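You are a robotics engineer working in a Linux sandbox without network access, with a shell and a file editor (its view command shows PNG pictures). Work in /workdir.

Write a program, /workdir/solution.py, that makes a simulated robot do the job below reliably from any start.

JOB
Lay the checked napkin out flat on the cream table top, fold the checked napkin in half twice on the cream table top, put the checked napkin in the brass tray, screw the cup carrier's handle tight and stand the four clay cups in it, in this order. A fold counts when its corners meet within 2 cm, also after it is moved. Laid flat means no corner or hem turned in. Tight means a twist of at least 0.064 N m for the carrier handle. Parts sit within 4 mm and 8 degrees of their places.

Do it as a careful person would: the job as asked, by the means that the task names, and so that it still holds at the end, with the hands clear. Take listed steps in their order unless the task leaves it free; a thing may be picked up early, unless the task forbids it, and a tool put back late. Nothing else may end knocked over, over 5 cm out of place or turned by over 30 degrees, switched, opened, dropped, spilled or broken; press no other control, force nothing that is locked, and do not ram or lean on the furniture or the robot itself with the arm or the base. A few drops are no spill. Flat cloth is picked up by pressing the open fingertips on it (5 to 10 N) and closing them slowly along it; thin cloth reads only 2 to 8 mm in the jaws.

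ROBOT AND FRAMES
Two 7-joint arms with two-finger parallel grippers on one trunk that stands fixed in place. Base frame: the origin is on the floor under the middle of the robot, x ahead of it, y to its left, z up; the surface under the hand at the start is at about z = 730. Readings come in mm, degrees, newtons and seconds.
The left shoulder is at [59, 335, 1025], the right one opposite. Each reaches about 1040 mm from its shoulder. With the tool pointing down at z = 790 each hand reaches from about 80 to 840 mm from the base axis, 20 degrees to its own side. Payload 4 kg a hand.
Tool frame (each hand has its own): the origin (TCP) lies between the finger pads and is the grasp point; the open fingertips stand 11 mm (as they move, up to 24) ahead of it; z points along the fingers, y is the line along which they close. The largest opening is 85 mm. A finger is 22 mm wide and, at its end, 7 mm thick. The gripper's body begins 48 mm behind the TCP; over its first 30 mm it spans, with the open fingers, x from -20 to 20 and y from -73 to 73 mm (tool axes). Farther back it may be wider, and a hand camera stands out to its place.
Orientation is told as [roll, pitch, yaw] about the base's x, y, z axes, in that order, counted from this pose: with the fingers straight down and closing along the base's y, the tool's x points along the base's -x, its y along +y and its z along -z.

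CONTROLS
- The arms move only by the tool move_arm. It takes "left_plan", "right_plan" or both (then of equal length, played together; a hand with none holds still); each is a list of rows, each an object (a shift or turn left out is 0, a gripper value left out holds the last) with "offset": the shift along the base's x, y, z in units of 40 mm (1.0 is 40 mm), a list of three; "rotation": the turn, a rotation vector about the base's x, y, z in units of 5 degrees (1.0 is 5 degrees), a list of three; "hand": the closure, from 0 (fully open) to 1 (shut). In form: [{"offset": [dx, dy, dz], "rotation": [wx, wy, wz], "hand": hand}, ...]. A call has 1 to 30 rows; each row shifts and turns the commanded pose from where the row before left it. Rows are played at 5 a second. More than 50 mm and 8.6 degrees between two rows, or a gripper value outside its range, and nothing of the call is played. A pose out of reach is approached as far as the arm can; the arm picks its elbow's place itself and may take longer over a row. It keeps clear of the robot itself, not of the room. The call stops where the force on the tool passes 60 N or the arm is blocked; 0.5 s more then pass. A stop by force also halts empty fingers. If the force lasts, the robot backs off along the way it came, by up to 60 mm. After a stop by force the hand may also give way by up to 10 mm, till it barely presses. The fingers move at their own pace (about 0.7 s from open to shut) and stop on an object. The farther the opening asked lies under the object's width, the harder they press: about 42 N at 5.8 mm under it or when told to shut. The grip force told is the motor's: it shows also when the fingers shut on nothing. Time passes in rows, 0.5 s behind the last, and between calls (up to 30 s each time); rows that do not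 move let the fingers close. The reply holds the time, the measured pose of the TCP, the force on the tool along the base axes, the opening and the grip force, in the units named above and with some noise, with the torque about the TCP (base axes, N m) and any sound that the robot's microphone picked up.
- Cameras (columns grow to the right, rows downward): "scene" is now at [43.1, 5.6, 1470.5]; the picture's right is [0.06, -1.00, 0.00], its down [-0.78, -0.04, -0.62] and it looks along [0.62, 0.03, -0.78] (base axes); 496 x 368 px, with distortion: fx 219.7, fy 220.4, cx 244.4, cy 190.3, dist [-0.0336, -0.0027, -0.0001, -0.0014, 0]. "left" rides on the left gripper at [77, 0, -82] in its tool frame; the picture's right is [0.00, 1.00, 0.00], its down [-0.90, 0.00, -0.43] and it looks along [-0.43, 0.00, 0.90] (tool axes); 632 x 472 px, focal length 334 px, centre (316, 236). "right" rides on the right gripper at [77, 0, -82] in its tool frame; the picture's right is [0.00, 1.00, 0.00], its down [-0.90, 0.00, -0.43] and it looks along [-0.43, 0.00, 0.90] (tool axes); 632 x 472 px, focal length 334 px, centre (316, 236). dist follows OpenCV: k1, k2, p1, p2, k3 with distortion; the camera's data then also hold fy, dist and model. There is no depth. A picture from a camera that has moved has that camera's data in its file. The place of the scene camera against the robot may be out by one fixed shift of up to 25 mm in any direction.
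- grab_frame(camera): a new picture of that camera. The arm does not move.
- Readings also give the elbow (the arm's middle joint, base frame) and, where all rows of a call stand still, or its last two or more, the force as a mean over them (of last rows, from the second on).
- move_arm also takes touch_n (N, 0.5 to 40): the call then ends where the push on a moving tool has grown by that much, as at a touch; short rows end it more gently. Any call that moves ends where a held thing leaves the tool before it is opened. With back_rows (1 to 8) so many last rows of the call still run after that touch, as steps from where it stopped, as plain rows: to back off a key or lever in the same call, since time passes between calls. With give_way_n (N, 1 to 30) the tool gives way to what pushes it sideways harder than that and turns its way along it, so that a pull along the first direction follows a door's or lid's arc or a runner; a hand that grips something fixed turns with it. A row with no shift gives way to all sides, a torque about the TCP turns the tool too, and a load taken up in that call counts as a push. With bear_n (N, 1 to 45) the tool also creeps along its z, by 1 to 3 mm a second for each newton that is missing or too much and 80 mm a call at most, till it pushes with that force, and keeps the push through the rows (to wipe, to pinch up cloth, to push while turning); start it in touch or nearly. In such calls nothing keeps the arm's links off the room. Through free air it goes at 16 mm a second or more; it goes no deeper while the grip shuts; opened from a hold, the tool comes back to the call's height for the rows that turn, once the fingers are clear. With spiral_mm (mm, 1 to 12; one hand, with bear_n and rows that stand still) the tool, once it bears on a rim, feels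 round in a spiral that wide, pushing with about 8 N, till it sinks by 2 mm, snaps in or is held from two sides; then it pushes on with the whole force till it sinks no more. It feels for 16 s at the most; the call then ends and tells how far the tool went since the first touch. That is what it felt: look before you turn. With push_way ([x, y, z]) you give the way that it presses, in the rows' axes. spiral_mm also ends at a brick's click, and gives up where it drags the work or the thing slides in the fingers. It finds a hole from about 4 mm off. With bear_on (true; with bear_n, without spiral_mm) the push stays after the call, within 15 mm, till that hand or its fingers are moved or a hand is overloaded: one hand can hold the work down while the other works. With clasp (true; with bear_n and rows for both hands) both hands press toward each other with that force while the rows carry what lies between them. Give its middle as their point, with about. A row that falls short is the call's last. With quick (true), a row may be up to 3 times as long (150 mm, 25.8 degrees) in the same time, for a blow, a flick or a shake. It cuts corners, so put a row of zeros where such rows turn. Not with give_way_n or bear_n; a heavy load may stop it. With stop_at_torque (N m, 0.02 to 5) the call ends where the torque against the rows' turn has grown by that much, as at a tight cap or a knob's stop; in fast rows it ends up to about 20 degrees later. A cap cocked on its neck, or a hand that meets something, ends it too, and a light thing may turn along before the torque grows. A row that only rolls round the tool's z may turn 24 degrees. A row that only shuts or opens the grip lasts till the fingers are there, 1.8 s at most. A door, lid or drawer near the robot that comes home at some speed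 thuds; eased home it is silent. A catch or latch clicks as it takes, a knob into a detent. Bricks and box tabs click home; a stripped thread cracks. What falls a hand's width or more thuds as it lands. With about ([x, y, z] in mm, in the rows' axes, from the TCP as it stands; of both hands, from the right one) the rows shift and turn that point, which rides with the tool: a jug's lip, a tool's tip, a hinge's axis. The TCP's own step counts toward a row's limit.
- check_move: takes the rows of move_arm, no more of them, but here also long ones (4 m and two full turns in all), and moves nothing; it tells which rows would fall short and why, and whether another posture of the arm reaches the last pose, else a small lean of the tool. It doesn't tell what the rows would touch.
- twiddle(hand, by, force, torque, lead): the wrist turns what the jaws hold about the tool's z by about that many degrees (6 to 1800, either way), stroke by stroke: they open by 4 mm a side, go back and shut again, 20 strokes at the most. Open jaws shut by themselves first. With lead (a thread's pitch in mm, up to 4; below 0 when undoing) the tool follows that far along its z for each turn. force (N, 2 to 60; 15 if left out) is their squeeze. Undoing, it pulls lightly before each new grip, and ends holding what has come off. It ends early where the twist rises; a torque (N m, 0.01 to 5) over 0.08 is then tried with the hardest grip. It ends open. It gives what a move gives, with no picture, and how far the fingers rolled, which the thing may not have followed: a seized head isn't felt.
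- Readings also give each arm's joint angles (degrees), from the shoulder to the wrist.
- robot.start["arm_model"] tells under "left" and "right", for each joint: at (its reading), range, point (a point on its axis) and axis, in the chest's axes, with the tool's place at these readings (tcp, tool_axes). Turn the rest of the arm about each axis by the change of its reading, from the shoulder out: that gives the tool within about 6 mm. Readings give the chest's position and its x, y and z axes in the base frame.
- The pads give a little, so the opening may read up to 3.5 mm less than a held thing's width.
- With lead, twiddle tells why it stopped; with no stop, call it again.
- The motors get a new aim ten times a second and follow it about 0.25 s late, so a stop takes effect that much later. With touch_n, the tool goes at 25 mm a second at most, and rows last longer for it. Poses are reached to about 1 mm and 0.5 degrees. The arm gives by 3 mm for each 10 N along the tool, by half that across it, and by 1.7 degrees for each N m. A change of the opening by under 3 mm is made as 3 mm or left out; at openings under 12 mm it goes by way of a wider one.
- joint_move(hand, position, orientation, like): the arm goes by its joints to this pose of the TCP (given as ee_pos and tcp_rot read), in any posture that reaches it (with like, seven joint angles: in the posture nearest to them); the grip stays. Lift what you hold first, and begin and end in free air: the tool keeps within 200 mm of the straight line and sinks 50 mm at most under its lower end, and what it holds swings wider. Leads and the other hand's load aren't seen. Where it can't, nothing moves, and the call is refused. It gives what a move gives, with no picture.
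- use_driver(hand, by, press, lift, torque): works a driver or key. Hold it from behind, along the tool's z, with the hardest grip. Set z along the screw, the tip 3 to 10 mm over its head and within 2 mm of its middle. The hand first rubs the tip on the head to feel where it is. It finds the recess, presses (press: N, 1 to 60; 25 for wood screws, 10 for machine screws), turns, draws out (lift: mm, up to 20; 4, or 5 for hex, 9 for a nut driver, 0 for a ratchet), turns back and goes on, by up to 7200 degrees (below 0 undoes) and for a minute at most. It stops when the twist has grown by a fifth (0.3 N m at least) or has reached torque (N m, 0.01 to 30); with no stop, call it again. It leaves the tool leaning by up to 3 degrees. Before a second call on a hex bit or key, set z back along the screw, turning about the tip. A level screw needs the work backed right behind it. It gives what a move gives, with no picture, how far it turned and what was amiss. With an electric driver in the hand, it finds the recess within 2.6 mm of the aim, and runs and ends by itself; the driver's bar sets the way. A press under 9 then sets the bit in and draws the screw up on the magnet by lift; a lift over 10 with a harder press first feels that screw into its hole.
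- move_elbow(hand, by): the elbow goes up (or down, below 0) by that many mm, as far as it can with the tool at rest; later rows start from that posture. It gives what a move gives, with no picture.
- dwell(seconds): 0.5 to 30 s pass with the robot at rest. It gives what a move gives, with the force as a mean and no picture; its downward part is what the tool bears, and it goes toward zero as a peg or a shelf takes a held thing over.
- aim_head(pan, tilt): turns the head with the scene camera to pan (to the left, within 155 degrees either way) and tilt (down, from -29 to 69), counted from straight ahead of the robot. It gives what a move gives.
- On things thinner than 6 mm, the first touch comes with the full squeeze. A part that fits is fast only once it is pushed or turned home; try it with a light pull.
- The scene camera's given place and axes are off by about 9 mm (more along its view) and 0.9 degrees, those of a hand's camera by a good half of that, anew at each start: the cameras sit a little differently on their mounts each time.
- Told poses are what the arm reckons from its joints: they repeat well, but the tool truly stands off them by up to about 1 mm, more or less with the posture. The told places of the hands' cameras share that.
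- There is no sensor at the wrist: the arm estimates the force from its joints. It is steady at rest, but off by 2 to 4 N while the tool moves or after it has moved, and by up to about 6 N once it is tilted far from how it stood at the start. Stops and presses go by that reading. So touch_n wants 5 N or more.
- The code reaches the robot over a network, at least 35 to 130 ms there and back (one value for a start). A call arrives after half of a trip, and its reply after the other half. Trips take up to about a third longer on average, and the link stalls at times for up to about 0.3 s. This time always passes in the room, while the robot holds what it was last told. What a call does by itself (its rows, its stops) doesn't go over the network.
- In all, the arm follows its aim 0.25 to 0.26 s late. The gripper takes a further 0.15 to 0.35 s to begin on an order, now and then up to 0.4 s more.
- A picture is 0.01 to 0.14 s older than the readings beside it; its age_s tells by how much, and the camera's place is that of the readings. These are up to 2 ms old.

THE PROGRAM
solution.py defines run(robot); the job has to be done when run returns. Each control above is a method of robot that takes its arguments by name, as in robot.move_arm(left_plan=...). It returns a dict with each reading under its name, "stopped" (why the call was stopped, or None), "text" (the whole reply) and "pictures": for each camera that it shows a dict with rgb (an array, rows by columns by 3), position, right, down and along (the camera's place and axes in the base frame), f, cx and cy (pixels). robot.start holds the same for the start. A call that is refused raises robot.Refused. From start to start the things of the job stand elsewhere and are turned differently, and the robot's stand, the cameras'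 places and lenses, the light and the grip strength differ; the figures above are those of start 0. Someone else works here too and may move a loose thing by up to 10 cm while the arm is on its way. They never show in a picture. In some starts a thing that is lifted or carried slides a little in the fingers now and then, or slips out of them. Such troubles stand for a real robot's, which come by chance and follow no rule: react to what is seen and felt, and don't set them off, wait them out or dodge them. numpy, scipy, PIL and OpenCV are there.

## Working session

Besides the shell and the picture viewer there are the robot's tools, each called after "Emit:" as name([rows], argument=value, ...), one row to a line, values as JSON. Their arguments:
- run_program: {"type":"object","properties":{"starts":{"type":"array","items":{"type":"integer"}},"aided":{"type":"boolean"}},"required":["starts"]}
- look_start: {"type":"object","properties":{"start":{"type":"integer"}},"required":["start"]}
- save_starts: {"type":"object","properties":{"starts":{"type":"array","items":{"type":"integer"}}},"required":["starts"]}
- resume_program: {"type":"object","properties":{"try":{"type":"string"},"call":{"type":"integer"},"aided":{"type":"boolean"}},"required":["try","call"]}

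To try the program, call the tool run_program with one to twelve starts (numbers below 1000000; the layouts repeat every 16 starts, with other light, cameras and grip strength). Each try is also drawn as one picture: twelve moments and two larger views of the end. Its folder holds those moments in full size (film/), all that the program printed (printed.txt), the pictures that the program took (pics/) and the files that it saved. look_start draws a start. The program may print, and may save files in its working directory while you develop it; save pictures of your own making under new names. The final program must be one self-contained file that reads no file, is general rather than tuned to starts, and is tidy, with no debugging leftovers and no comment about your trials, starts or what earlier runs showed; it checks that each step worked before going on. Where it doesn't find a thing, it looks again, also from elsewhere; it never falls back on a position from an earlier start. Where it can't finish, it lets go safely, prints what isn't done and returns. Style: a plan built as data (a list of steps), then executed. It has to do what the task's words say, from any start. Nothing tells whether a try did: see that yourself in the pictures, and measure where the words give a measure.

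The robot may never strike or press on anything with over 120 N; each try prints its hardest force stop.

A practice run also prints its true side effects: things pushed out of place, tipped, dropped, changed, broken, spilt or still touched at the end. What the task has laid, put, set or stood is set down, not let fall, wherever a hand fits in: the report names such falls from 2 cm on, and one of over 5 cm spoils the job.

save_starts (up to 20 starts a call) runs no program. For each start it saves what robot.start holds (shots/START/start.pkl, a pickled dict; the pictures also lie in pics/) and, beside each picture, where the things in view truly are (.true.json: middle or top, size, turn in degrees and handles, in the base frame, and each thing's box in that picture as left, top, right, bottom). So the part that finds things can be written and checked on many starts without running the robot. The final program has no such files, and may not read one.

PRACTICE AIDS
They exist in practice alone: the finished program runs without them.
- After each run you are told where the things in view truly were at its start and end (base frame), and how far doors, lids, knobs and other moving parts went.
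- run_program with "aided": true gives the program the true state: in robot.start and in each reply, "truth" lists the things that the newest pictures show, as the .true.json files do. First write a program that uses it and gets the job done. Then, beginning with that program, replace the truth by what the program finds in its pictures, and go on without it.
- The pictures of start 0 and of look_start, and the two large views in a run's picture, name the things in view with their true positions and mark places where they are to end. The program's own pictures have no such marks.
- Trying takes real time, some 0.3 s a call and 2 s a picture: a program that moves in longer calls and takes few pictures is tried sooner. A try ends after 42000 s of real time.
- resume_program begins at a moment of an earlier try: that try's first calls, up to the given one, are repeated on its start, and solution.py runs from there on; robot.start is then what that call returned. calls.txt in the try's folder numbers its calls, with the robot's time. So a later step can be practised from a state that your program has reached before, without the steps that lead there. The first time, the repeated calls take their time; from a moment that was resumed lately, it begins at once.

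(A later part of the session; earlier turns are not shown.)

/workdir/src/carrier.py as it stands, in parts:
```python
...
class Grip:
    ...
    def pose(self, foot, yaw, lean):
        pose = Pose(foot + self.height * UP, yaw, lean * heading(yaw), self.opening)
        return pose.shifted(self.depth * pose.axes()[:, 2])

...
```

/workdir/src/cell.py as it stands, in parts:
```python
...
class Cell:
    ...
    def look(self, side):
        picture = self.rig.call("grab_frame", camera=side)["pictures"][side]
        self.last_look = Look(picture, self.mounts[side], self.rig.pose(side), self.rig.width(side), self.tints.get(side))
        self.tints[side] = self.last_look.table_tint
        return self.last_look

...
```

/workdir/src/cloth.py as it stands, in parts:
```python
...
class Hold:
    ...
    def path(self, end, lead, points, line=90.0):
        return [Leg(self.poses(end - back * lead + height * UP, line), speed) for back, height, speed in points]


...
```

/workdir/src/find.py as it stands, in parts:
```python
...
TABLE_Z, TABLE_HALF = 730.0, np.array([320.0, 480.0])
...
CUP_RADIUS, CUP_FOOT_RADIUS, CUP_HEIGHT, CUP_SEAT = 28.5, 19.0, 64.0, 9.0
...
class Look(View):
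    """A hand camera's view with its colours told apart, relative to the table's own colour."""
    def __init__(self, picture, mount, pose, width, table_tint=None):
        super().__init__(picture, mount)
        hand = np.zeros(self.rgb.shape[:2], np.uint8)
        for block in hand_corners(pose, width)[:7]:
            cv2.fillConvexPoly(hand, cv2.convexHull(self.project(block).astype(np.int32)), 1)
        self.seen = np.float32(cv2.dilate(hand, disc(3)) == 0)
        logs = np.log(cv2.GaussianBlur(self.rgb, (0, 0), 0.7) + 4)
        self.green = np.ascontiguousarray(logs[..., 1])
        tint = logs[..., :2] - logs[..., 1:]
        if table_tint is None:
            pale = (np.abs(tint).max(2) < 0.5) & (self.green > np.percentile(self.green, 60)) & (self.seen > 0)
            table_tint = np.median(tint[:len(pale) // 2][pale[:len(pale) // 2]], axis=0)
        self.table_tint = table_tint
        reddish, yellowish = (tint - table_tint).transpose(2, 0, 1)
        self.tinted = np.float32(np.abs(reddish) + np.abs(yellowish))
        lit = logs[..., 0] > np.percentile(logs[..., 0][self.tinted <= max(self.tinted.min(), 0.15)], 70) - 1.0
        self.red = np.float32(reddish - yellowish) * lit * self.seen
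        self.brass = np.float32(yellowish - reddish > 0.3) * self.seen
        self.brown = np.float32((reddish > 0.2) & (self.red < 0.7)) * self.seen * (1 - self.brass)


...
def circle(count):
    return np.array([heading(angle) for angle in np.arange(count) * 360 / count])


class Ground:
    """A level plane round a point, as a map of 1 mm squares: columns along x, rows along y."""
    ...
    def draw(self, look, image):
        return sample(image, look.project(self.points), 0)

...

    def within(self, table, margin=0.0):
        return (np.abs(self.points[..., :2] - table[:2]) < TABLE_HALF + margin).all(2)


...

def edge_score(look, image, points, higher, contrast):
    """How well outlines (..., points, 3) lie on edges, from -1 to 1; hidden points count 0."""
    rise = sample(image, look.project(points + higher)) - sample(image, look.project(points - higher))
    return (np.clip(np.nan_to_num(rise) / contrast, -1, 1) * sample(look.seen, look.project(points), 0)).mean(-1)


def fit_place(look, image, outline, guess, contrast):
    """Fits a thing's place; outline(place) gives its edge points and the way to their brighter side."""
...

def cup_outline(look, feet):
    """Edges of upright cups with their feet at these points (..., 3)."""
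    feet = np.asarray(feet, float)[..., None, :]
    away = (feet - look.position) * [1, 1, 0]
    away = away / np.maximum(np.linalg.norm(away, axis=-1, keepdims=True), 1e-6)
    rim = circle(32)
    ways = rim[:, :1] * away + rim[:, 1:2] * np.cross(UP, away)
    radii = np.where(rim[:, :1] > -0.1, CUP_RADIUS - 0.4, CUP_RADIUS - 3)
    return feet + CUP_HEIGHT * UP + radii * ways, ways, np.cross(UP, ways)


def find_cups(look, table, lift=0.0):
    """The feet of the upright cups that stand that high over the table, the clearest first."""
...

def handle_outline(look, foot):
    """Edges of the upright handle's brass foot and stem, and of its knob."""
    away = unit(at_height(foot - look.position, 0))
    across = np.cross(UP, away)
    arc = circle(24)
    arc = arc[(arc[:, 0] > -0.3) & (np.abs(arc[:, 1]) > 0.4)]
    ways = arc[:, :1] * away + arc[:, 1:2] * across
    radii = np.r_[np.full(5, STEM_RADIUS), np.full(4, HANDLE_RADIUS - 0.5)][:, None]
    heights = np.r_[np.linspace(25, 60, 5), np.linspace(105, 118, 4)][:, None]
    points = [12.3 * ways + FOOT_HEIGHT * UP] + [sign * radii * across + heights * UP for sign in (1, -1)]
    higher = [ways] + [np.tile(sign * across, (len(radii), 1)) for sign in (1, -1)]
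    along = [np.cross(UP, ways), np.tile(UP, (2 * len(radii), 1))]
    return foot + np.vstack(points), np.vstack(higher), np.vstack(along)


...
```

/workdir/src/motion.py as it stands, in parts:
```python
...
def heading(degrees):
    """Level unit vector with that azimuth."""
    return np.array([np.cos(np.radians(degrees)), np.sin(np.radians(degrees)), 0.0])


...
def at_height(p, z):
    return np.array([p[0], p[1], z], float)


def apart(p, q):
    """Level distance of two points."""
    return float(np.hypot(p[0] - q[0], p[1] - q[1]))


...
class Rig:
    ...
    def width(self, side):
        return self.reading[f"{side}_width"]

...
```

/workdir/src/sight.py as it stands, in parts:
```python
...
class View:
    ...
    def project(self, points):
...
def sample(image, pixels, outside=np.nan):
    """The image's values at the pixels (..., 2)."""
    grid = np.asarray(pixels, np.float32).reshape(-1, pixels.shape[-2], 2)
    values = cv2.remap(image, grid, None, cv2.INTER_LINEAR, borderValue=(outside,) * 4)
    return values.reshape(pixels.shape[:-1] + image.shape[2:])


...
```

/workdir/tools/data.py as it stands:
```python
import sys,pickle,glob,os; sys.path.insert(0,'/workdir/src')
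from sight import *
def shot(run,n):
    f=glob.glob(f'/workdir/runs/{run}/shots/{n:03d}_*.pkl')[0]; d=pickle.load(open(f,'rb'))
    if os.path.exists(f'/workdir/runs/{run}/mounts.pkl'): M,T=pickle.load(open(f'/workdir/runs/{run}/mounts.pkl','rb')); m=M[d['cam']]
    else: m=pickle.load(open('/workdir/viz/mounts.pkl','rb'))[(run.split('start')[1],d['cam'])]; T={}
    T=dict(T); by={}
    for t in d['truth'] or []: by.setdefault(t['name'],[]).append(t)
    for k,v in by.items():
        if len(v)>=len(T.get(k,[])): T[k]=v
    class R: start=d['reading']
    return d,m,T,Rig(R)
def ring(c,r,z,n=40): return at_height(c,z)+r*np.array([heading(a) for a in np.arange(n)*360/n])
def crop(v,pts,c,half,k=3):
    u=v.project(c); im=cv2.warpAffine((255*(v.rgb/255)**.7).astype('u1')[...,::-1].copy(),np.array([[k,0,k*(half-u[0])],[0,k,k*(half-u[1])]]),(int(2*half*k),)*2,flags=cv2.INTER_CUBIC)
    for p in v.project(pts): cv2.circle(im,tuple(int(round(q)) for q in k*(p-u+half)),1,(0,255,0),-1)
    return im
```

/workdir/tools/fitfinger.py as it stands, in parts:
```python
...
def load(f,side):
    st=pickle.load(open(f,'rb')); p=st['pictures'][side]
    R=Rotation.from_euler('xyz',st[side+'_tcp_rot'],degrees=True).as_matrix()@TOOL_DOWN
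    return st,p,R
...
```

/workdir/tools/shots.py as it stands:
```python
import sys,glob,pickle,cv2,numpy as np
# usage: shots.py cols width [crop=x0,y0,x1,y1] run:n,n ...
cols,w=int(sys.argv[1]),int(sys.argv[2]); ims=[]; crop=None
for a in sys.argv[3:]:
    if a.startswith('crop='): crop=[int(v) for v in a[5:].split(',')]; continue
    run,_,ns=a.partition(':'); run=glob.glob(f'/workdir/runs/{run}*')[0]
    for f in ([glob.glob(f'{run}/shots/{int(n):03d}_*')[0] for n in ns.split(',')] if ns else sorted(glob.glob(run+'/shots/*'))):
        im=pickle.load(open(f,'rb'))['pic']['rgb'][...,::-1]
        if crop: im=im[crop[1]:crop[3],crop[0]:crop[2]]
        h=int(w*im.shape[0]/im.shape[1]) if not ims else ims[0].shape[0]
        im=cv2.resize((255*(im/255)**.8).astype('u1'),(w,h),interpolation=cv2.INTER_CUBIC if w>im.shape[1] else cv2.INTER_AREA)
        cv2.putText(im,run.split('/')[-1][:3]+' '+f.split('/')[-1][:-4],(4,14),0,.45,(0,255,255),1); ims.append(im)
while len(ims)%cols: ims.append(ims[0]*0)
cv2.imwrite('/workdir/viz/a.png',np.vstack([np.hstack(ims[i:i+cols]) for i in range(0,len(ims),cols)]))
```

Emit:
run_program(starts=[112,119], aided=true)

```text
start 112: the program ran to its end; ended at 223 s after 81 calls; force stops 0; side effects: none; picture: runs/035_start112/film.png
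truly, at the start (base frame, mm): checked napkin middle [735.0, -14.0, 744.0], its own corners [[762.0, 96.0, 731.0], [695.0, 4.0, 730.0], [736.0, -142.0, 731.0], [808.0, 0.0, 731.0]], 18% lying open; cream table top top [720.0, 10.0, 730.0], turned -90.0 degrees; tea tray top [664.0, -310.0, 734.0], turned -96.0 degrees; cup carrier middle [507.0, 379.0, 753.0], turned -86.0 degrees; clay tea cup middle [649.0, 368.0, 762.0], turned -130.0 degrees; clay tea cup middle [615.0, 230.0, 762.0], turned 62.0 degrees; clay tea cup middle [718.0, 152.0, 762.0], turned 53.0 degrees; clay tea cup middle [741.0, 395.0, 762.0], turned -174.0 degrees; carrier handle middle [739.0, 289.0, 793.0], turned -99.0 degrees; brass tray middle [664.0, -310.0, 741.0], turned -96.0 degrees; carrier leaflet middle [921.0, 254.0, 863.0], turned -89.0 degrees
truly, at the end (base frame, mm): checked napkin middle [735.0, -14.0, 744.0], its own corners [[762.0, 96.0, 731.0], [695.0, 4.0, 730.0], [736.0, -142.0, 731.0], [808.0, 0.0, 731.0]], 18% lying open; cream table top top [720.0, 10.0, 730.0], turned -90.0 degrees; tea tray top [664.0, -310.0, 734.0], turned -96.0 degrees; cup carrier middle [506.0, 344.0, 753.0], turned -93.0 degrees; clay tea cup middle [649.0, 368.0, 762.0], turned -130.0 degrees; clay tea cup middle [615.0, 230.0, 762.0], turned 62.0 degrees; clay tea cup middle [718.0, 152.0, 762.0], turned 53.0 degrees; clay tea cup middle [741.0, 395.0, 762.0], turned -174.0 degrees; carrier handle middle [506.0, 344.0, 828.0], turned -103.0 degrees; carrier leaflet middle [921.0, 254.0, 863.0], turned -89.0 degrees; brass tray middle [664.0, -310.0, 741.0], turned -96.0 degrees; microwave door middle [678.0, -704.0, 1051.0], turned to 0.0 degrees (shut 0.0, open 100.0)
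truly, parts that move: microwave door turns from 0 (shut) to 100 (open) degrees: 0 at the start, 0 to 0 on the way, 0 at the end
[0] t=0 rt=1 done calibrate
[12] t=27 rt=54 done survey
  [14] carrier False [([-210,370,23],-86,0)] h [([22,280,63],-99,0)]
  [17] take arrier L[-211,370,38] y190 l0 w5.6 er141 err[-0.6,0.6]
  [21] carrier False [([-210,335,23],-86,0)] h [([22,280,63],-99,0)]
[21] t=40 rt=84 done draw_carrier
  [23] carrier False [([-210,335,23],-86,0)] h [([22,280,63],-99,0)]
  [28] take handle L[21,279,98] y180 l0 w26.4 er185 err[-0.8,1.3]
  [32] lower -1.8 L[-210,336,135] y180 l0 w26.4 er156 carr err[-0.1,0.2] -0.5
[34] t=58 rt=126 done set_handle
[55] t=187 rt=404 done tighten
  [63] cups 4 4
  [65] take ea cup L[-109,223,109] y170 l18 w71.6 er215 None
TROUBLE in stand_cups it does not stand where it was seen
  [71] cups 4 4
  [73] take ea cup L[-109,226,110] y170 l18 w72.4 er211 None
TROUBLE in stand_cups it does not stand where it was seen
  [79] cups 4 4
  [81] take ea cup L[-76,361,110] y180 l18 w71.2 er131 None
TROUBLE in stand_cups it does not stand where it was seen
min elbow room 92 twiddles [130,130,130,130,130,130,130,130,22,2]

start 119: the program ran to its end; ended at 207 s after 68 calls; force stops 0; side effects: none; picture: runs/035_start119/film.png
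truly, at the start (base frame, mm): checked napkin middle [562.0, 74.0, 745.0], its own corners [[593.0, 188.0, 731.0], [521.0, 92.0, 730.0], [551.0, -58.0, 731.0], [628.0, 104.0, 731.0]], 20% lying open; cream table top top [570.0, 60.0, 730.0], turned -90.0 degrees; tea tray top [485.0, -260.0, 734.0], turned -94.0 degrees; cup carrier middle [359.0, 347.0, 753.0], turned -115.0 degrees; clay tea cup middle [578.0, 462.0, 762.0], turned 7.0 degrees; clay tea cup middle [513.0, 384.0, 762.0], turned -90.0 degrees; clay tea cup middle [532.0, 265.0, 762.0], turned -126.0 degrees; clay tea cup middle [452.0, 502.0, 762.0], turned 1.0 degrees; carrier handle middle [610.0, 270.0, 793.0], turned -100.0 degrees; carrier leaflet middle [758.0, 295.0, 863.0], turned -95.0 degrees; brass tray middle [485.0, -260.0, 741.0], turned -94.0 degrees
truly, at the end (base frame, mm): checked napkin middle [562.0, 74.0, 745.0], its own corners [[595.0, 187.0, 731.0], [521.0, 92.0, 730.0], [551.0, -58.0, 731.0], [628.0, 104.0, 731.0]], 20% lying open; cream table top top [570.0, 60.0, 730.0], turned -90.0 degrees; tea tray top [485.0, -260.0, 734.0], turned -94.0 degrees; cup carrier middle [358.0, 347.0, 753.0], turned 179.0 degrees; clay tea cup middle [578.0, 462.0, 762.0], turned 7.0 degrees; clay tea cup middle [513.0, 384.0, 762.0], turned -90.0 degrees; clay tea cup middle [514.0, 198.0, 753.0], turned -134.0 degrees; clay tea cup middle [452.0, 502.0, 762.0], turned 1.0 degrees; carrier handle middle [358.0, 347.0, 828.0], turned -154.0 degrees; brass tray middle [485.0, -260.0, 741.0], turned -94.0 degrees; microwave door middle [528.0, -654.0, 1051.0], turned to 0.0 degrees (shut 0.0, open 100.0)
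truly, parts that move: microwave door turns from 0 (shut) to 100 (open) degrees: 0 at the start, 0 to 0 on the way, 0 at the end
[0] t=0 rt=0 done calibrate
[6] t=20 rt=37 done survey
  [8] carrier False [([-210,286,23],-115,0)] h [([41,209,63],-100,0)]
[8] t=22 rt=42 done draw_carrier
  [10] carrier False [([-210,286,23],-115,0)] h [([41,209,63],-100,0)]
  [15] take handle L[42,209,101] y170 l-0 w26.7 er222 err[0.4,-0.5]
  [19] lower 0.1 L[-210,286,137] y180 l0 w26.7 er196 carr err[0.8,-0.2] 0.0
[21] t=38 rt=82 done set_handle
[42] t=174 rt=381 done tighten
  [44] cups 4 4
  [47] take ea cup L[-44,205,40] y170 l18 w56.4 er258 err[-0.1,-0.4]
  stopped: stopped in row 5 (left hand): the held thing left the tool; the commanded pose is now the measured one
  SHORT by 192 ["left joints allow a turn about the tool's z of: [220.0, -220.0]", 'heard: thud', 'stopped in row 5 (left hand): the held thing left the tool; the commanded pose is now the measured one'] [[516.0, 273.0, 945.0], [399.0, -239.0, 1019.0]] [8.3, 38.2, 2.1, 68.9, -0.6, 90.6, 2.5]
TROUBLE in stand_cups the arm was stopped: stopped in row 5 (left hand): the held thing left the tool; the commanded pose is now the measured one
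  [58] cups None None [([9,401,32],7,0),([-56,323,32],-90,0),([-55,137,23],-134,81),([-117,441,32],1,0)] [([-211,286,23],179,0)]
TROUBLE in stand_cups one of the cups cannot be found
  [68] cups None None [([9,401,32],7,0),([-56,323,32],-90,0),([-55,137,23],-134,81),([-117,441,32],1,0)] [([-211,286,23],179,0)]
TROUBLE in stand_cups one of the cups cannot be found
min elbow room 172 twiddles [130,130,130,130,130,130,130,130,103,2]
```

```bash
cd /workdir; ls runs/035_start112/shots runs/035_start119/shots | tr '\n' ' '; python3 tools/shots.py 4 400 035_start112:58,60,63,65,81 035_start119:46,51,53
```

```text
runs/035_start112/shots: 004_right.pkl 006_left.pkl 008_left.pkl 010_left.pkl 012_left.pkl 014_left.pkl 016_left.pkl 021_left.pkl 023_left.pkl 025_left.pkl 027_left.pkl 030_left.pkl 033_left.pkl 057_left.pkl 059_left.pkl 061_left.pkl 063_left.pkl 065_left.pkl 067_left.pkl 069_left.pkl 071_left.pkl 073_left.pkl 075_left.pkl 077_left.pkl 079_left.pkl 081_left.pkl  runs/035_start119/shots: 004_right.pkl 006_left.pkl 008_left.pkl 010_left.pkl 012_left.pkl 014_left.pkl 017_left.pkl 020_left.pkl 044_left.pkl 046_left.pkl 050_left.pkl 052_left.pkl 054_left.pkl 056_left.pkl 058_left.pkl 060_left.pkl 062_left.pkl 064_left.pkl 066_left.pkl 068_left.pkl Traceback (most recent call last):
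  File "/workdir/tools/shots.py", line 7, in <module>
    for f in ([glob.glob(f'{run}/shots/{int(n):03d}_*')[0] for n in ns.split(',')] if ns else sorted(glob.glob(run+'/shots/*'))):
               ~~~~~~~~~~~~~~~~~~~~~~~~~~~~~~~~~~~~~~~~^^^
IndexError: list index out of range
```

View /workdir/viz/a.png

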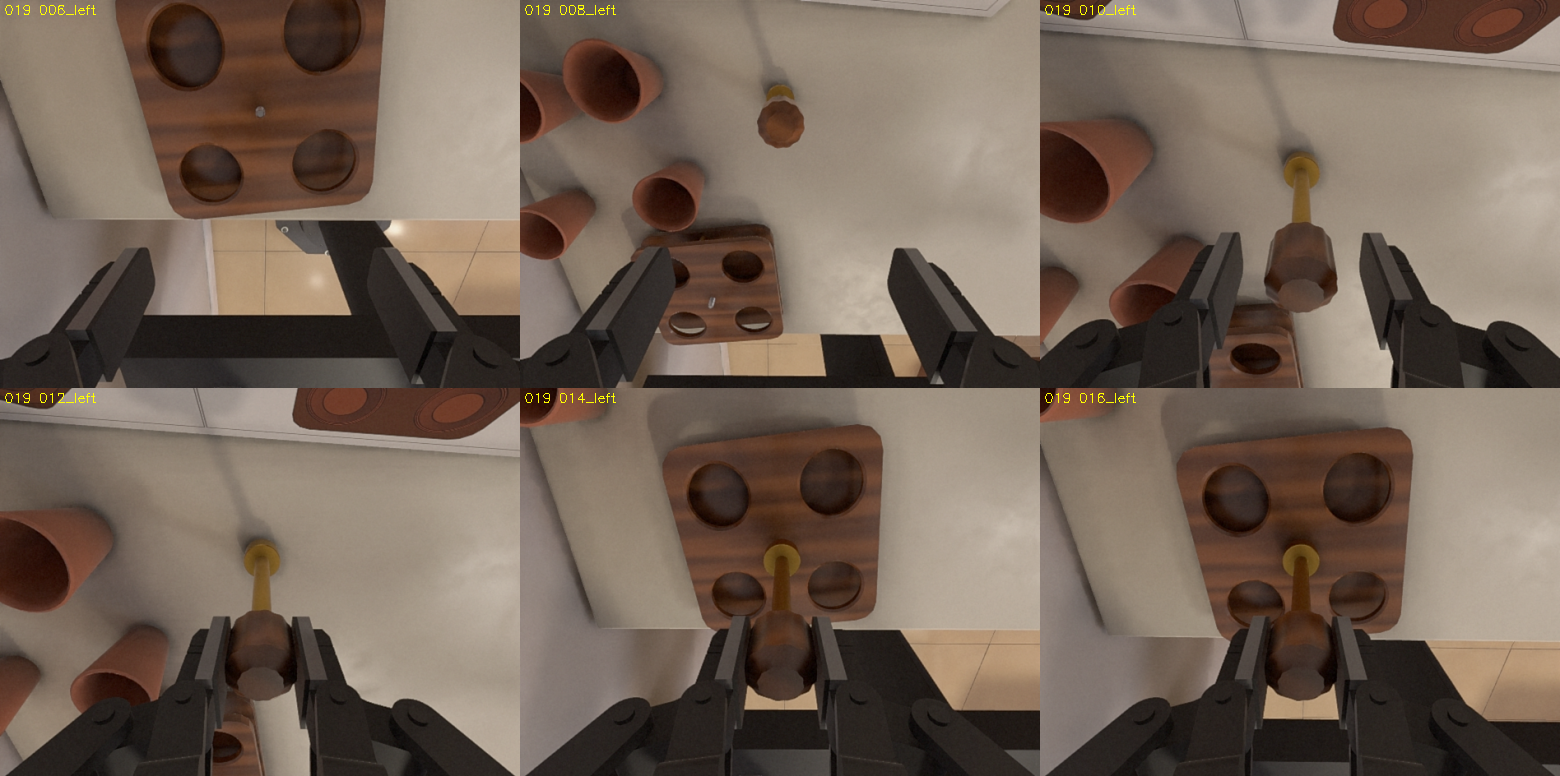

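```bash
cd /workdir; python3 tools/shots.py 3 500 035_start112:57,65,81 035_start119:46,50,52
```

```text
(no output)
```

View /workdir/viz/a.png

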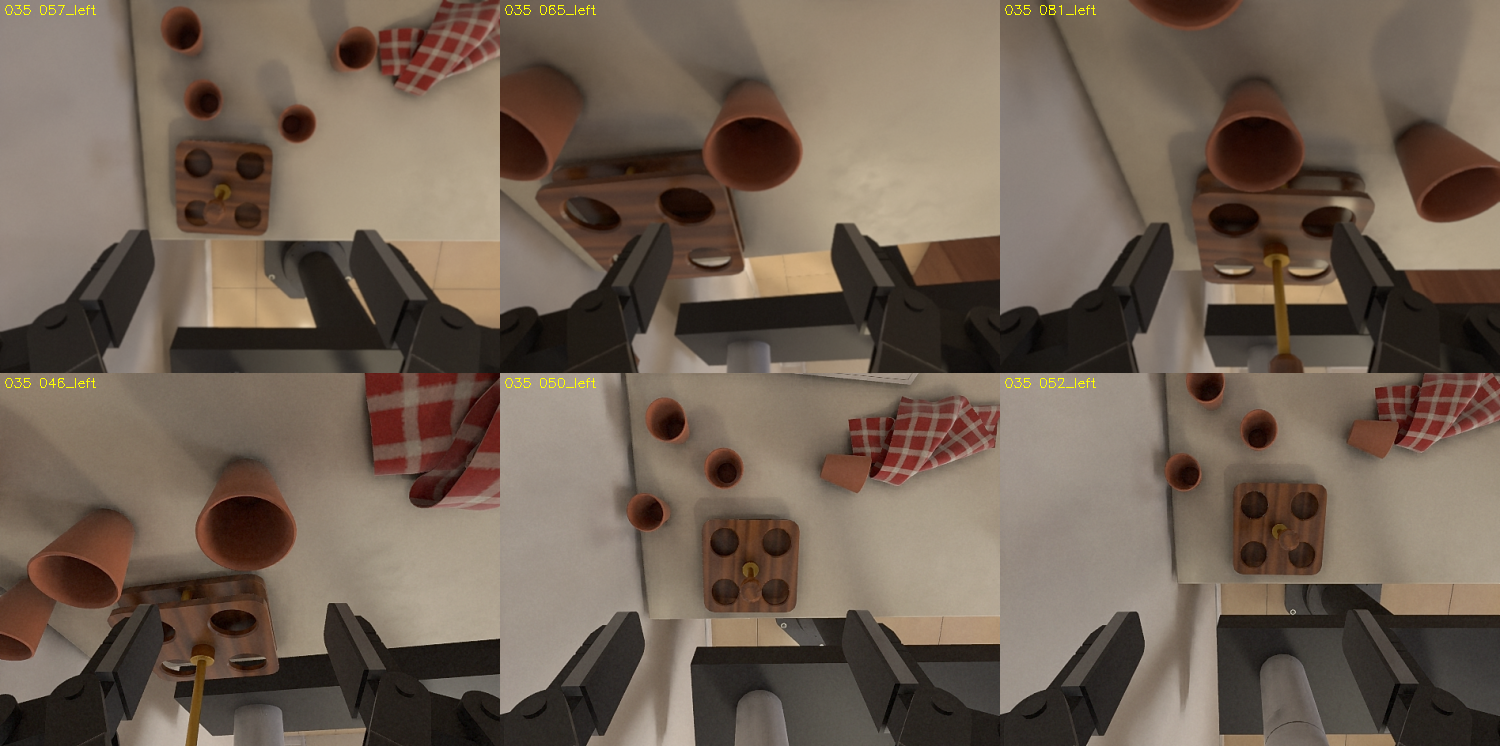

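```bash
cd /workdir
cat > tools/cuptest.py <<'E'
import sys,glob,time; sys.path.insert(0,'/workdir/tools')
from data import *
from find import *
def looks(runs,cam='left'):
    for run in runs:
        tint=None
        for f in sorted(glob.glob(f'/workdir/runs/{run}/shots/*_{cam}.pkl')):
            n=int(f.split('/')[-1][:3]); d,m,T,rig=shot(run,n)
            l=Look(d['pic'],m,rig.pose(cam),rig.width(cam),tint); tint=l.table_tint
            now={}
            for t in d['truth'] or []: now.setdefault(t['name'],[]).append(t)
            yield run,n,l,T,now,rig
E
cat > /tmp/c1.py <<'E'
import sys; sys.path.insert(0,'/workdir/tools')
from cuptest import *
for run,n,l,T,now,rig in looks(['035_start112','035_start119','025_start97']):
    if n not in(6,8,12,57,59,65,81,46,50): continue
    o=f'{run} {n}'
    for t in now.get('clay tea cup',[]):
        if t['tilt']>5: continue
        foot=at_height(t['centre'],730); sp=foot+np.mgrid[-2:3,-2:3,0:1].reshape(3,-1).T
        p,h,_=cup_outline(l,sp); near=circle(32)[:,0]<=-0.1
        if sample(l.seen,l.project(p[12]),0).mean()<.9: continue
        a=edge_score(l,l.green,p[:,near],2.2*h[:,near],.35); b=edge_score(l,l.green,p[:,~near],2.2*h[:,~near],.35); c=edge_score(l,-l.tinted,p[:,~near],2.2*h[:,~near],.3)
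        k=(a+b).argmax(); o+=f' | {a[k]:.2f} {b[k]:.2f} {c[k]:.2f} br{sample(l.brown,l.project(foot+64*UP+circle(12)*np.linspace(3,18,12)[:,None]),0).mean():.1f}'
    print(o)
E
python3 /tmp/c1.py
```

```text
035_start112 6 | 1.00 0.97 1.00 br1.0 | 0.99 1.00 0.96 br1.0 | 1.00 1.00 1.00 br1.0 | 1.00 1.00 1.00 br1.0
035_start112 8 | 1.00 0.93 1.00 br1.0 | 1.00 1.00 1.00 br1.0 | 1.00 0.83 0.98 br1.0 | 1.00 0.98 1.00 br1.0
035_start112 12 | 1.00 0.98 1.00 br1.0 | 1.00 0.91 1.00 br1.0 | 1.00 0.95 1.00 br1.0 | 1.00 1.00 1.00 br1.0
035_start112 57 | 1.00 0.86 1.00 br1.0 | 1.00 1.00 0.98 br1.0 | 0.97 0.86 0.99 br1.0 | 1.00 1.00 1.00 br1.0
035_start112 59 | 1.00 0.84 1.00 br1.0 | 1.00 1.00 1.00 br1.0
035_start112 65 | 1.00 0.81 0.82 br1.0
035_start112 81 | 0.83 0.15 0.45 br1.0
035_start119 6 | 1.00 0.94 1.00 br1.0 | 1.00 0.89 1.00 br1.0 | 1.00 0.99 1.00 br1.0 | 1.00 0.60 1.00 br1.0
035_start119 8 | 1.00 0.61 1.00 br1.0
035_start119 12 | 1.00 0.81 1.00 br1.0 | 1.00 0.93 1.00 br1.0 | 1.00 0.96 1.00 br1.0 | 0.97 0.71 1.00 br1.0
035_start119 46 | 0.95 0.49 0.88 br1.0 | 1.00 0.94 1.00 br1.0
035_start119 50 | 1.00 0.95 1.00 br1.0 | 1.00 0.83 0.76 br1.0 | 1.00 0.66 1.00 br1.0
025_start97 6 | 1.00 0.92 1.00 br1.0 | 1.00 0.94 1.00 br1.0 | 1.00 0.67 1.00 br1.0
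025_start97 12 | 0.98 1.00 1.00 br1.0
```

```bash
cd /workdir; cat > /tmp/c2.py <<'E'
import sys; sys.path.insert(0,'/workdir/tools')
from cuptest import *
ims=[]
for run,n,l,T,now,rig in looks(['035_start112','035_start119']):
    if n not in(57,65,81,46): continue
    tb=np.array(T['cream table top'][0]['top']); print(run,n,np.round(find_cups(l,tb)).tolist())
    for t in now.get('clay tea cup',[]):
        foot=at_height(t['centre'],730); p=cup_outline(l,foot)[0]
        if sample(l.seen,l.project(p),0).mean()<.9: continue
        place,share=fit_place(l,l.green,lambda p:cup_outline(l,at_height(p,730)),foot[:2],.15)
        print('   ',foot[:2],np.round(place-foot[:2],1),round(share,2))
        if len(ims)<8: ims.append(cv2.resize(crop(l,cup_outline(l,at_height(place,730))[0],foot+64*UP,35 if n==57 else 80,5 if n==57 else 2.2),(350,350)))
cv2.imwrite('/workdir/viz/a.png',np.vstack([np.hstack(ims[:4]),np.hstack(ims[4:8])]))
E
python3 /tmp/c2.py
```

```text
035_start112 57 [[615.0, 233.0, 730.0], [741.0, 397.0, 730.0], [649.0, 369.0, 730.0]]
    [649. 368.] [-0.3  1.2] 0.62
    [615. 230.] [0.1 3.2] 0.66
    [718. 152.] [-0.9  2.2] 0.47
    [741. 395.] [-0.4  1.5] 0.94
035_start112 65 []
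    [615. 230.] [-0.7  0.8] 0.38
035_start112 81 []
    [649. 368.] [-1.6  0.6] 0.31
035_start119 46 [[532.0, 265.0, 730.0], [513.0, 384.0, 730.0]]
    [513. 384.] [ 0.3 -0.3] 0.69
    [532. 265.] [-0.1 -0.4] 0.88
```

View /workdir/viz/a.png

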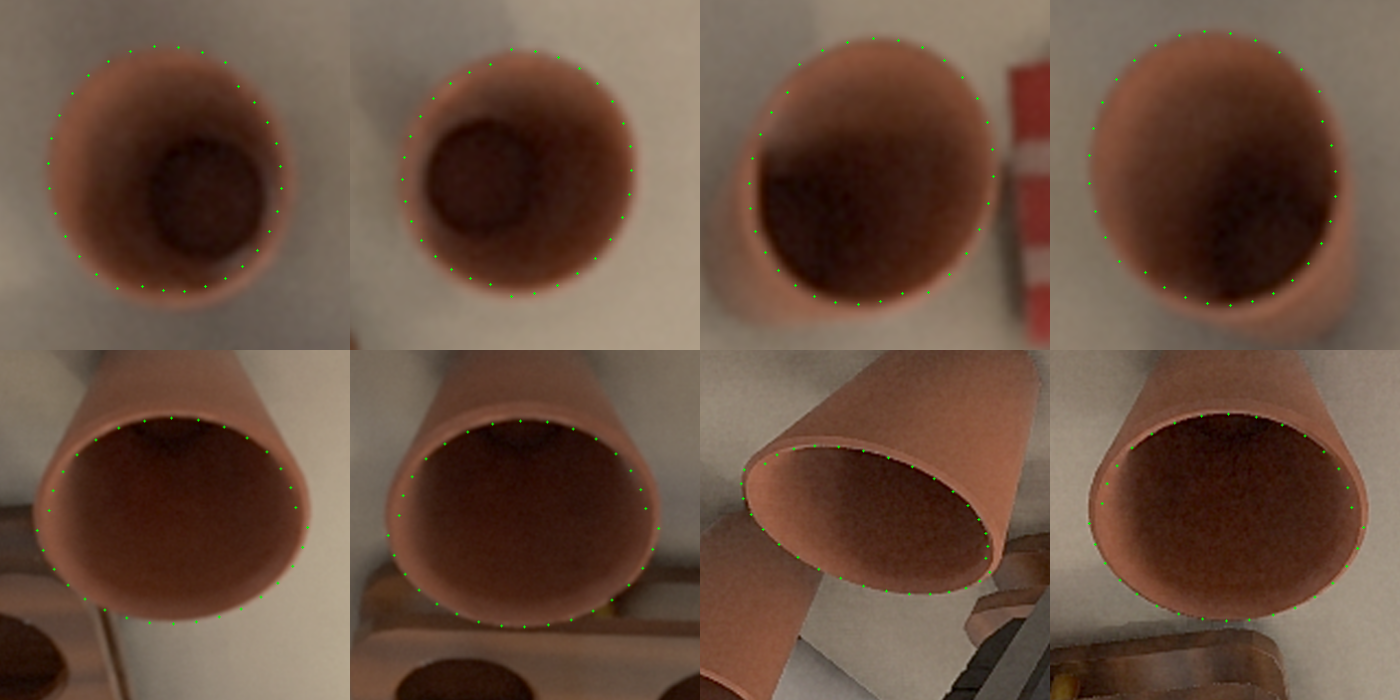

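```bash
cd /workdir; python3 - <<'E'
p='src/find.py'; s=open(p).read()
a=s.index('def cup_outline'); b=s.index('def handle_outline')
s=s[:a]+'''def cup_outline(look, feet, grown=0.0):
    """Edges of upright cups with their feet at these points (..., 3): the rim's inner edge
    on the camera's side, its outer edge on the far side."""
    feet = np.asarray(feet, float)[..., None, :]
    away = (feet - look.position) * [1, 1, 0]
    away = away / np.maximum(np.linalg.norm(away, axis=-1, keepdims=True), 1e-6)
    rim = circle(32)
    ways = rim[:, :1] * away + rim[:, 1:2] * np.cross(UP, away)
    radii = np.where(rim[:, :1] > -0.1, CUP_RADIUS - 0.4, CUP_RADIUS - 3) + grown
    return feet + CUP_HEIGHT * UP + radii * ways, ways, np.cross(UP, ways)


def cup_score(look, feet):
    points, higher, _ = cup_outline(look, feet)
    return edge_score(look, look.pale, points, 2.2 * higher, 0.5, 0)


def find_cups(look, table, lift=0.0, least=0.75):
    """The feet of the upright cups that stand that high over the table, the clearest first."""
    ground = Ground(table, TABLE_HALF.astype(int), TABLE_Z + lift + CUP_HEIGHT)
    brown = ground.draw(look, look.brown) * ground.before_leaflet(table)
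    spots = ground.points[::2, ::2][cv2.blur(np.float32(brown), (37, 37))[::2, ::2] > 0.85] - CUP_HEIGHT * UP
    if not len(spots):
        return []
    scores = cup_score(look, spots)
    cups = []
    while scores.max() > least:
        spot = spots[scores.argmax()]
        scores[np.linalg.norm(spots - spot, axis=1) < 50] = -1
        place, share = fit_place(look, look.pale, lambda p: cup_outline(look, at_height(p, spot[2]), p[2] / 4),
                                 [*spot[:2], 0], 0.2)
        if share > least - 0.25:
            cups.append(at_height(place, spot[2]))
    return cups


'''+s[b:]
s=s.replace('''def edge_score(look, image, points, higher, contrast):
    """How well outlines (..., points, 3) lie on edges, from -1 to 1; hidden points count 0."""''','''def edge_score(look, image, points, higher, contrast, worst=-1):
    """How well outlines (..., points, 3) lie on edges, up to 1; hidden points count 0."""''')
s=s.replace("np.clip(np.nan_to_num(rise) / contrast, -1, 1)","np.clip(np.nan_to_num(rise) / contrast, worst, 1)")
s=s.replace('''        lit = logs[..., 0] >''','''        self.pale = self.green - self.tinted
        lit = logs[..., 0] >''')
s=s.replace('''    def within(self, table, margin=0.0):''','''    def before_leaflet(self, table):
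        """Leaves out the leaflet, which has pictures of the very things."""
        return (self.points[..., 0] < table[0] + 125) | (self.points[..., 1] < table[1] - 20)

    def within(self, table, margin=0.0):''')
open(p,'w').write(s)
E
cat > /tmp/c3.py <<'E'
import sys; sys.path.insert(0,'/workdir/tools')
from cuptest import *
runs=sys.argv[1:] or ['035_start112','035_start119']+[f'025_start{k}' for k in range(96,104)]
tot=0;errs=[]
for run,n,l,T,now,rig in looks(runs):
    tb=np.array(T['cream table top'][0]['top']); cs=find_cups(l,tb); k=(now.get('cup carrier') or T['cup carrier'])[0]['centre']; o=''
    for t in now.get('clay tea cup',[]):
        foot=at_height(t['centre'],730); p=cup_outline(l,foot)[0]
        if t['tilt']>5 or t['centre'][2]>765 or sample(l.seen,l.project(p),0).mean()<.95: continue
        e=min([apart(c,foot) for c in cs]+[99]); tot+=1
        if e>5: o+=f' MISS{foot[:2]} {cup_score(l,foot+np.mgrid[-3:4,-3:4,0:1].reshape(3,-1).T).max():.2f}'
        else: errs.append(e)
    for c in cs:
        if min(apart(c,t['centre']) for t in now.get('clay tea cup',[])+T['clay tea cup'])>5: o+=f' FALSE{np.round(c[:2])} {cup_score(l,c):.2f} carr{apart(c,k):.0f}'
    if o: print(run,n,o)
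print(tot,np.percentile(errs,[50,90,99]))
E
python3 /tmp/c3.py
```

```text
035_start112 65  MISS[615. 230.] 0.93
035_start112 73  MISS[615. 230.] 0.91
035_start112 81  MISS[649. 368.] 0.75 FALSE[655. 369.] 0.90 carr151
171 [1.31413818 2.38523184 3.98330138]
```

```bash
cd /workdir; python3 - <<'E'
p='src/find.py'; s=open(p).read()
a=s.index('def find_cups'); b=s.index('def handle_outline')
s=s[:a]+'''def follow_cup(look, foot):
    """The foot of the upright cup, if it stands about there."""
    place, _ = fit_place(look, look.pale, lambda p: cup_outline(look, at_height(p, foot[2]), p[2] / 8), [*foot[:2], 0], 0.2)
    found = at_height(place, foot[2])
    return found if cup_score(look, found) > 0.55 and apart(found, foot) < 6 else None


def find_cups(look, table, lift=0.0):
    """The feet of the upright cups that stand that high over the table, the clearest first."""
    ground = Ground(table, TABLE_HALF.astype(int), TABLE_Z + lift + CUP_HEIGHT)
    brown = ground.draw(look, look.brown) * ground.before_leaflet(table)
    spots = ground.points[::2, ::2][cv2.blur(np.float32(brown), (37, 37))[::2, ::2] > 0.85] - CUP_HEIGHT * UP
    scores = cup_score(look, spots) if len(spots) else np.zeros(1)
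    cups = []
    while scores.max() > 0.8:
        spot = spots[scores > scores.max() - 0.02]
        spot = spot[np.linalg.norm(spot - spot[0], axis=1) < 10].mean(0)
        scores[np.linalg.norm(spots - spot, axis=1) < 50] = -1
        cups.append(follow_cup(look, spot))
    return [cup for cup in cups if cup is not None]


'''+s[b:]
open(p,'w').write(s)
E
python3 /tmp/c3.py
cat > /tmp/c4.py <<'E'
import sys; sys.path.insert(0,'/workdir/tools')
from cuptest import *
rng=np.random.default_rng(0)
for run,n,l,T,now,rig in looks(['035_start112','035_start119']):
    if n not in(65,73,81,46): continue
    t=min(now['clay tea cup'],key=lambda t:apart(t['centre'],rig.pose(LEFT).tip)); foot=at_height(t['centre'],730)
    print(n,[(lambda r:None if r is None else np.round((r-foot)[:2],1).tolist())(follow_cup(l,foot+d)) for d in list(3*circle(6))+list(12*circle(4))])
E
python3 /tmp/c4.py; ls viz/mounts.pkl; python3 - <<'E'
import pickle; print(sorted({k[0] for k in pickle.load(open('/workdir/viz/mounts.pkl','rb'))},key=int))
E
```

```text
035_start112 81  MISS[649. 368.] 0.75 FALSE[655. 369.] 0.90 carr151
035_start119 20  FALSE[428. 364.] 0.83 carr71
171 [1.31187495 2.44578803 4.05175694]
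65 [[2.6, 0.6], [1.3, 1.8], [0.0, 0.6], [0.0, 0.5], [1.3, -2.4], [1.4, -3.2], [8.0, -0.8], None, None, None]
73 [[2.8, 0.7], [0.2, 0.9], [0.2, 0.6], [0.2, 0.6], [0.9, -3.2], [1.1, -3.2], [8.6, 0.6], None, None, [0.9, -8.1]]
81 [[6.1, 0.8], [2.4, 2.9], [-1.8, 2.2], [-2.5, 0.1], [-0.2, -3.7], [2.0, -2.6], [11.0, -1.7], None, None, None]
46 [[0.0, -0.4], [0.1, -0.3], [-0.0, 2.5], [-2.0, 0.2], [-0.1, -0.5], [-0.0, -0.4], [10.9, 0.7], None, None, None]
viz/mounts.pkl
['0', '1', '2', '3', '4', '5', '6', '7', '8', '9', '10', '11', '12', '13', '14', '15', '16', '17', '18', '19', '20', '21', '22', '23', '24', '25', '26', '27', '28', '29', '30', '31', '35', '51', '67', '83']
```

```bash
cd /workdir; python3 - <<'E'
p='src/find.py'; s=open(p).read()
a=s.index('def cup_outline'); b=s.index('def handle_outline')
s=s[:a]+'''def cup_score(look, feet, step=2.2, contrast=0.5):
    """How well upright cups with their feet at these points (..., 3) fit the picture: the rim's
    inner edge on the camera's side, its outer edge on the far side."""
    feet = np.asarray(feet, float)[..., None, :]
    away = (feet - look.position) * [1, 1, 0] + 1e-6
    away = away / np.linalg.norm(away, axis=-1, keepdims=True)
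    rim = circle(32)
    ways = rim[:, :1] * away + rim[:, 1:2] * np.cross(UP, away)
    radii = np.where(rim[:, :1] > -0.1, CUP_RADIUS - 0.6, CUP_RADIUS - 3.3)
    return edge_score(look, look.pale, feet + CUP_HEIGHT * UP + radii * ways, step * ways, contrast, 0)


def follow_cup(look, foot):
    """The foot of the upright cup, if it stands about there."""
    spots = foot + np.mgrid[-8:8.1:0.5, -8:8.1:0.5, :1].reshape(3, -1).T
    scores = cup_score(look, spots, 1.0, 0.8)
    found = spots[scores > 0.97 * scores.max()].mean(0)
    return found if cup_score(look, found) > 0.6 and apart(found, foot) < 7 else None


def find_cups(look, table, lift=0.0):
    """The feet of the upright cups that stand that high over the table, the clearest first."""
    ground = Ground(table, TABLE_HALF.astype(int), TABLE_Z + lift + CUP_HEIGHT)
    brown = ground.draw(look, look.brown) * ground.before_leaflet(table)
    spots = ground.points[::2, ::2][cv2.blur(np.float32(brown), (37, 37))[::2, ::2] > 0.85] - CUP_HEIGHT * UP
    scores = cup_score(look, spots) if len(spots) else np.zeros(1)
    cups = []
    while scores.max() > 0.8:
        spot = spots[scores.argmax()]
        scores[np.linalg.norm(spots - spot, axis=1) < 50] = -1
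        cups.append(follow_cup(look, spot))
    return [cup for cup in cups if cup is not None]


'''+s[b:]
open(p,'w').write(s)
E
sed -i 's/p=cup_outline(l,foot)\[0\]/p=foot+64*UP+28*circle(32)/' /tmp/c3.py; python3 /tmp/c3.py; python3 /tmp/c4.py
```

```text
035_start112 81  MISS[649. 368.] 0.79 FALSE[655. 369.] 0.90 carr151
171 [1.14151628 2.37697286 3.94085896]
65 [[0.1, -0.2], [0.1, -0.1], [0.1, -0.1], [0.1, -0.2], [-0.1, -0.1], [-0.1, -0.1], [7.2, -0.5], None, None, None]
73 [[0.2, 0.0], [0.2, -0.2], [0.2, -0.2], [0.2, 0.0], [0.2, 0.1], [0.2, 0.1], [7.2, -0.2], None, None, None]
81 [[6.2, 1.0], [6.2, 0.8], None, None, None, [6.2, 0.9], [6.2, 1.0], None, None, None]
46 [[-0.3, -0.6], [-0.2, -0.7], [-0.2, -0.7], [-0.3, -0.6], [-0.2, -0.6], [-0.2, -0.6], [7.8, -2.0], None, None, None]
```

```bash
cd /workdir; cat > /tmp/c5.py <<'E'
import sys; sys.path.insert(0,'/workdir/tools')
from cuptest import *
ims=[]
for run,n,l,T,now,rig in looks(['035_start112']):
    if n not in(81,): continue
    t=min(now['clay tea cup'],key=lambda t:apart(t['centre'],rig.pose(LEFT).tip)); foot=at_height(t['centre'],730)
    for dx in np.arange(-4,9,2): print(dx,round(cup_score(l,foot+[dx,0,0],1,.8),2),round(cup_score(l,foot+[dx,0,0]),2))
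    xs=np.arange(-36,37,2.); P=l.project(foot+64*UP+xs[:,None]*heading(0))
    print(xs); print(np.round(sample(l.green,P),1)); print(np.round(sample(l.tinted,P),1))
E
python3 /tmp/c5.py
```

```text
-4 0.38 0.51
-2 0.42 0.57
0 0.46 0.62
2 0.31 0.71
4 0.39 0.81
6 0.53 0.87
8 0.47 0.9
[-36. -34. -32. -30. -28. -26. -24. -22. -20. -18. -16. -14. -12. -10.
  -8.  -6.  -4.  -2.   0.   2.   4.   6.   8.  10.  12.  14.  16.  18.
  20.  22.  24.  26.  28.  30.  32.  34.  36.]
[3.9 3.9 3.7 3.3 3.7 3.6 3.4 3.1 2.9 2.8 2.8 2.7 2.7 2.6 2.6 2.5 2.5 2.3
 2.4 2.3 2.3 2.3 2.2 2.  2.  1.9 1.8 1.8 1.9 2.  2.9 3.8 3.7 3.6 3.7 3.7
 3.7]
[0.6 0.7 0.7 0.9 0.7 0.8 0.9 1.1 1.2 1.2 1.3 1.2 1.2 1.3 1.3 1.2 1.2 1.4
 1.3 1.3 1.3 1.2 1.3 1.4 1.4 1.2 1.  0.9 0.9 1.1 1.  0.7 0.7 0.7 0.7 0.7
 0.6]
```

```bash
cd /workdir; sed -i 's/scores = cup_score(look, spots, 1.0, 0.8)/scores = cup_score(look, spots, 1.2, 2.5)/; s/return found if cup_score(look, found) > 0.6 and/return found if cup_score(look, found) > 0.5 and/' src/find.py; python3 /tmp/c3.py; python3 /tmp/c4.py
```

```text
035_start112 81  MISS[649. 368.] 0.79
171 [1.06433032 2.05432279 3.78684151]
65 [[0.0, 0.5], [0.0, 0.6], [0.0, 0.6], [0.0, 0.5], [0.0, 0.7], [0.0, 0.7], [7.0, -0.4], None, None, None]
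73 [[0.2, 0.8], [0.2, 0.7], [0.2, 0.7], [0.2, 0.8], [0.2, 0.8], [0.2, 0.8], [7.2, -0.2], None, None, None]
81 [[-1.0, 1.0], [-0.9, 0.8], [-0.9, 0.8], [-1.0, 1.0], [-1.0, 0.9], [-1.0, 0.9], [6.0, 0.9], None, None, None]
46 [[0.0, -0.6], [0.0, -0.5], [0.0, -0.5], [0.0, -0.6], [0.0, -0.7], [0.0, -0.7], [7.2, -2.0], None, None, None]
```

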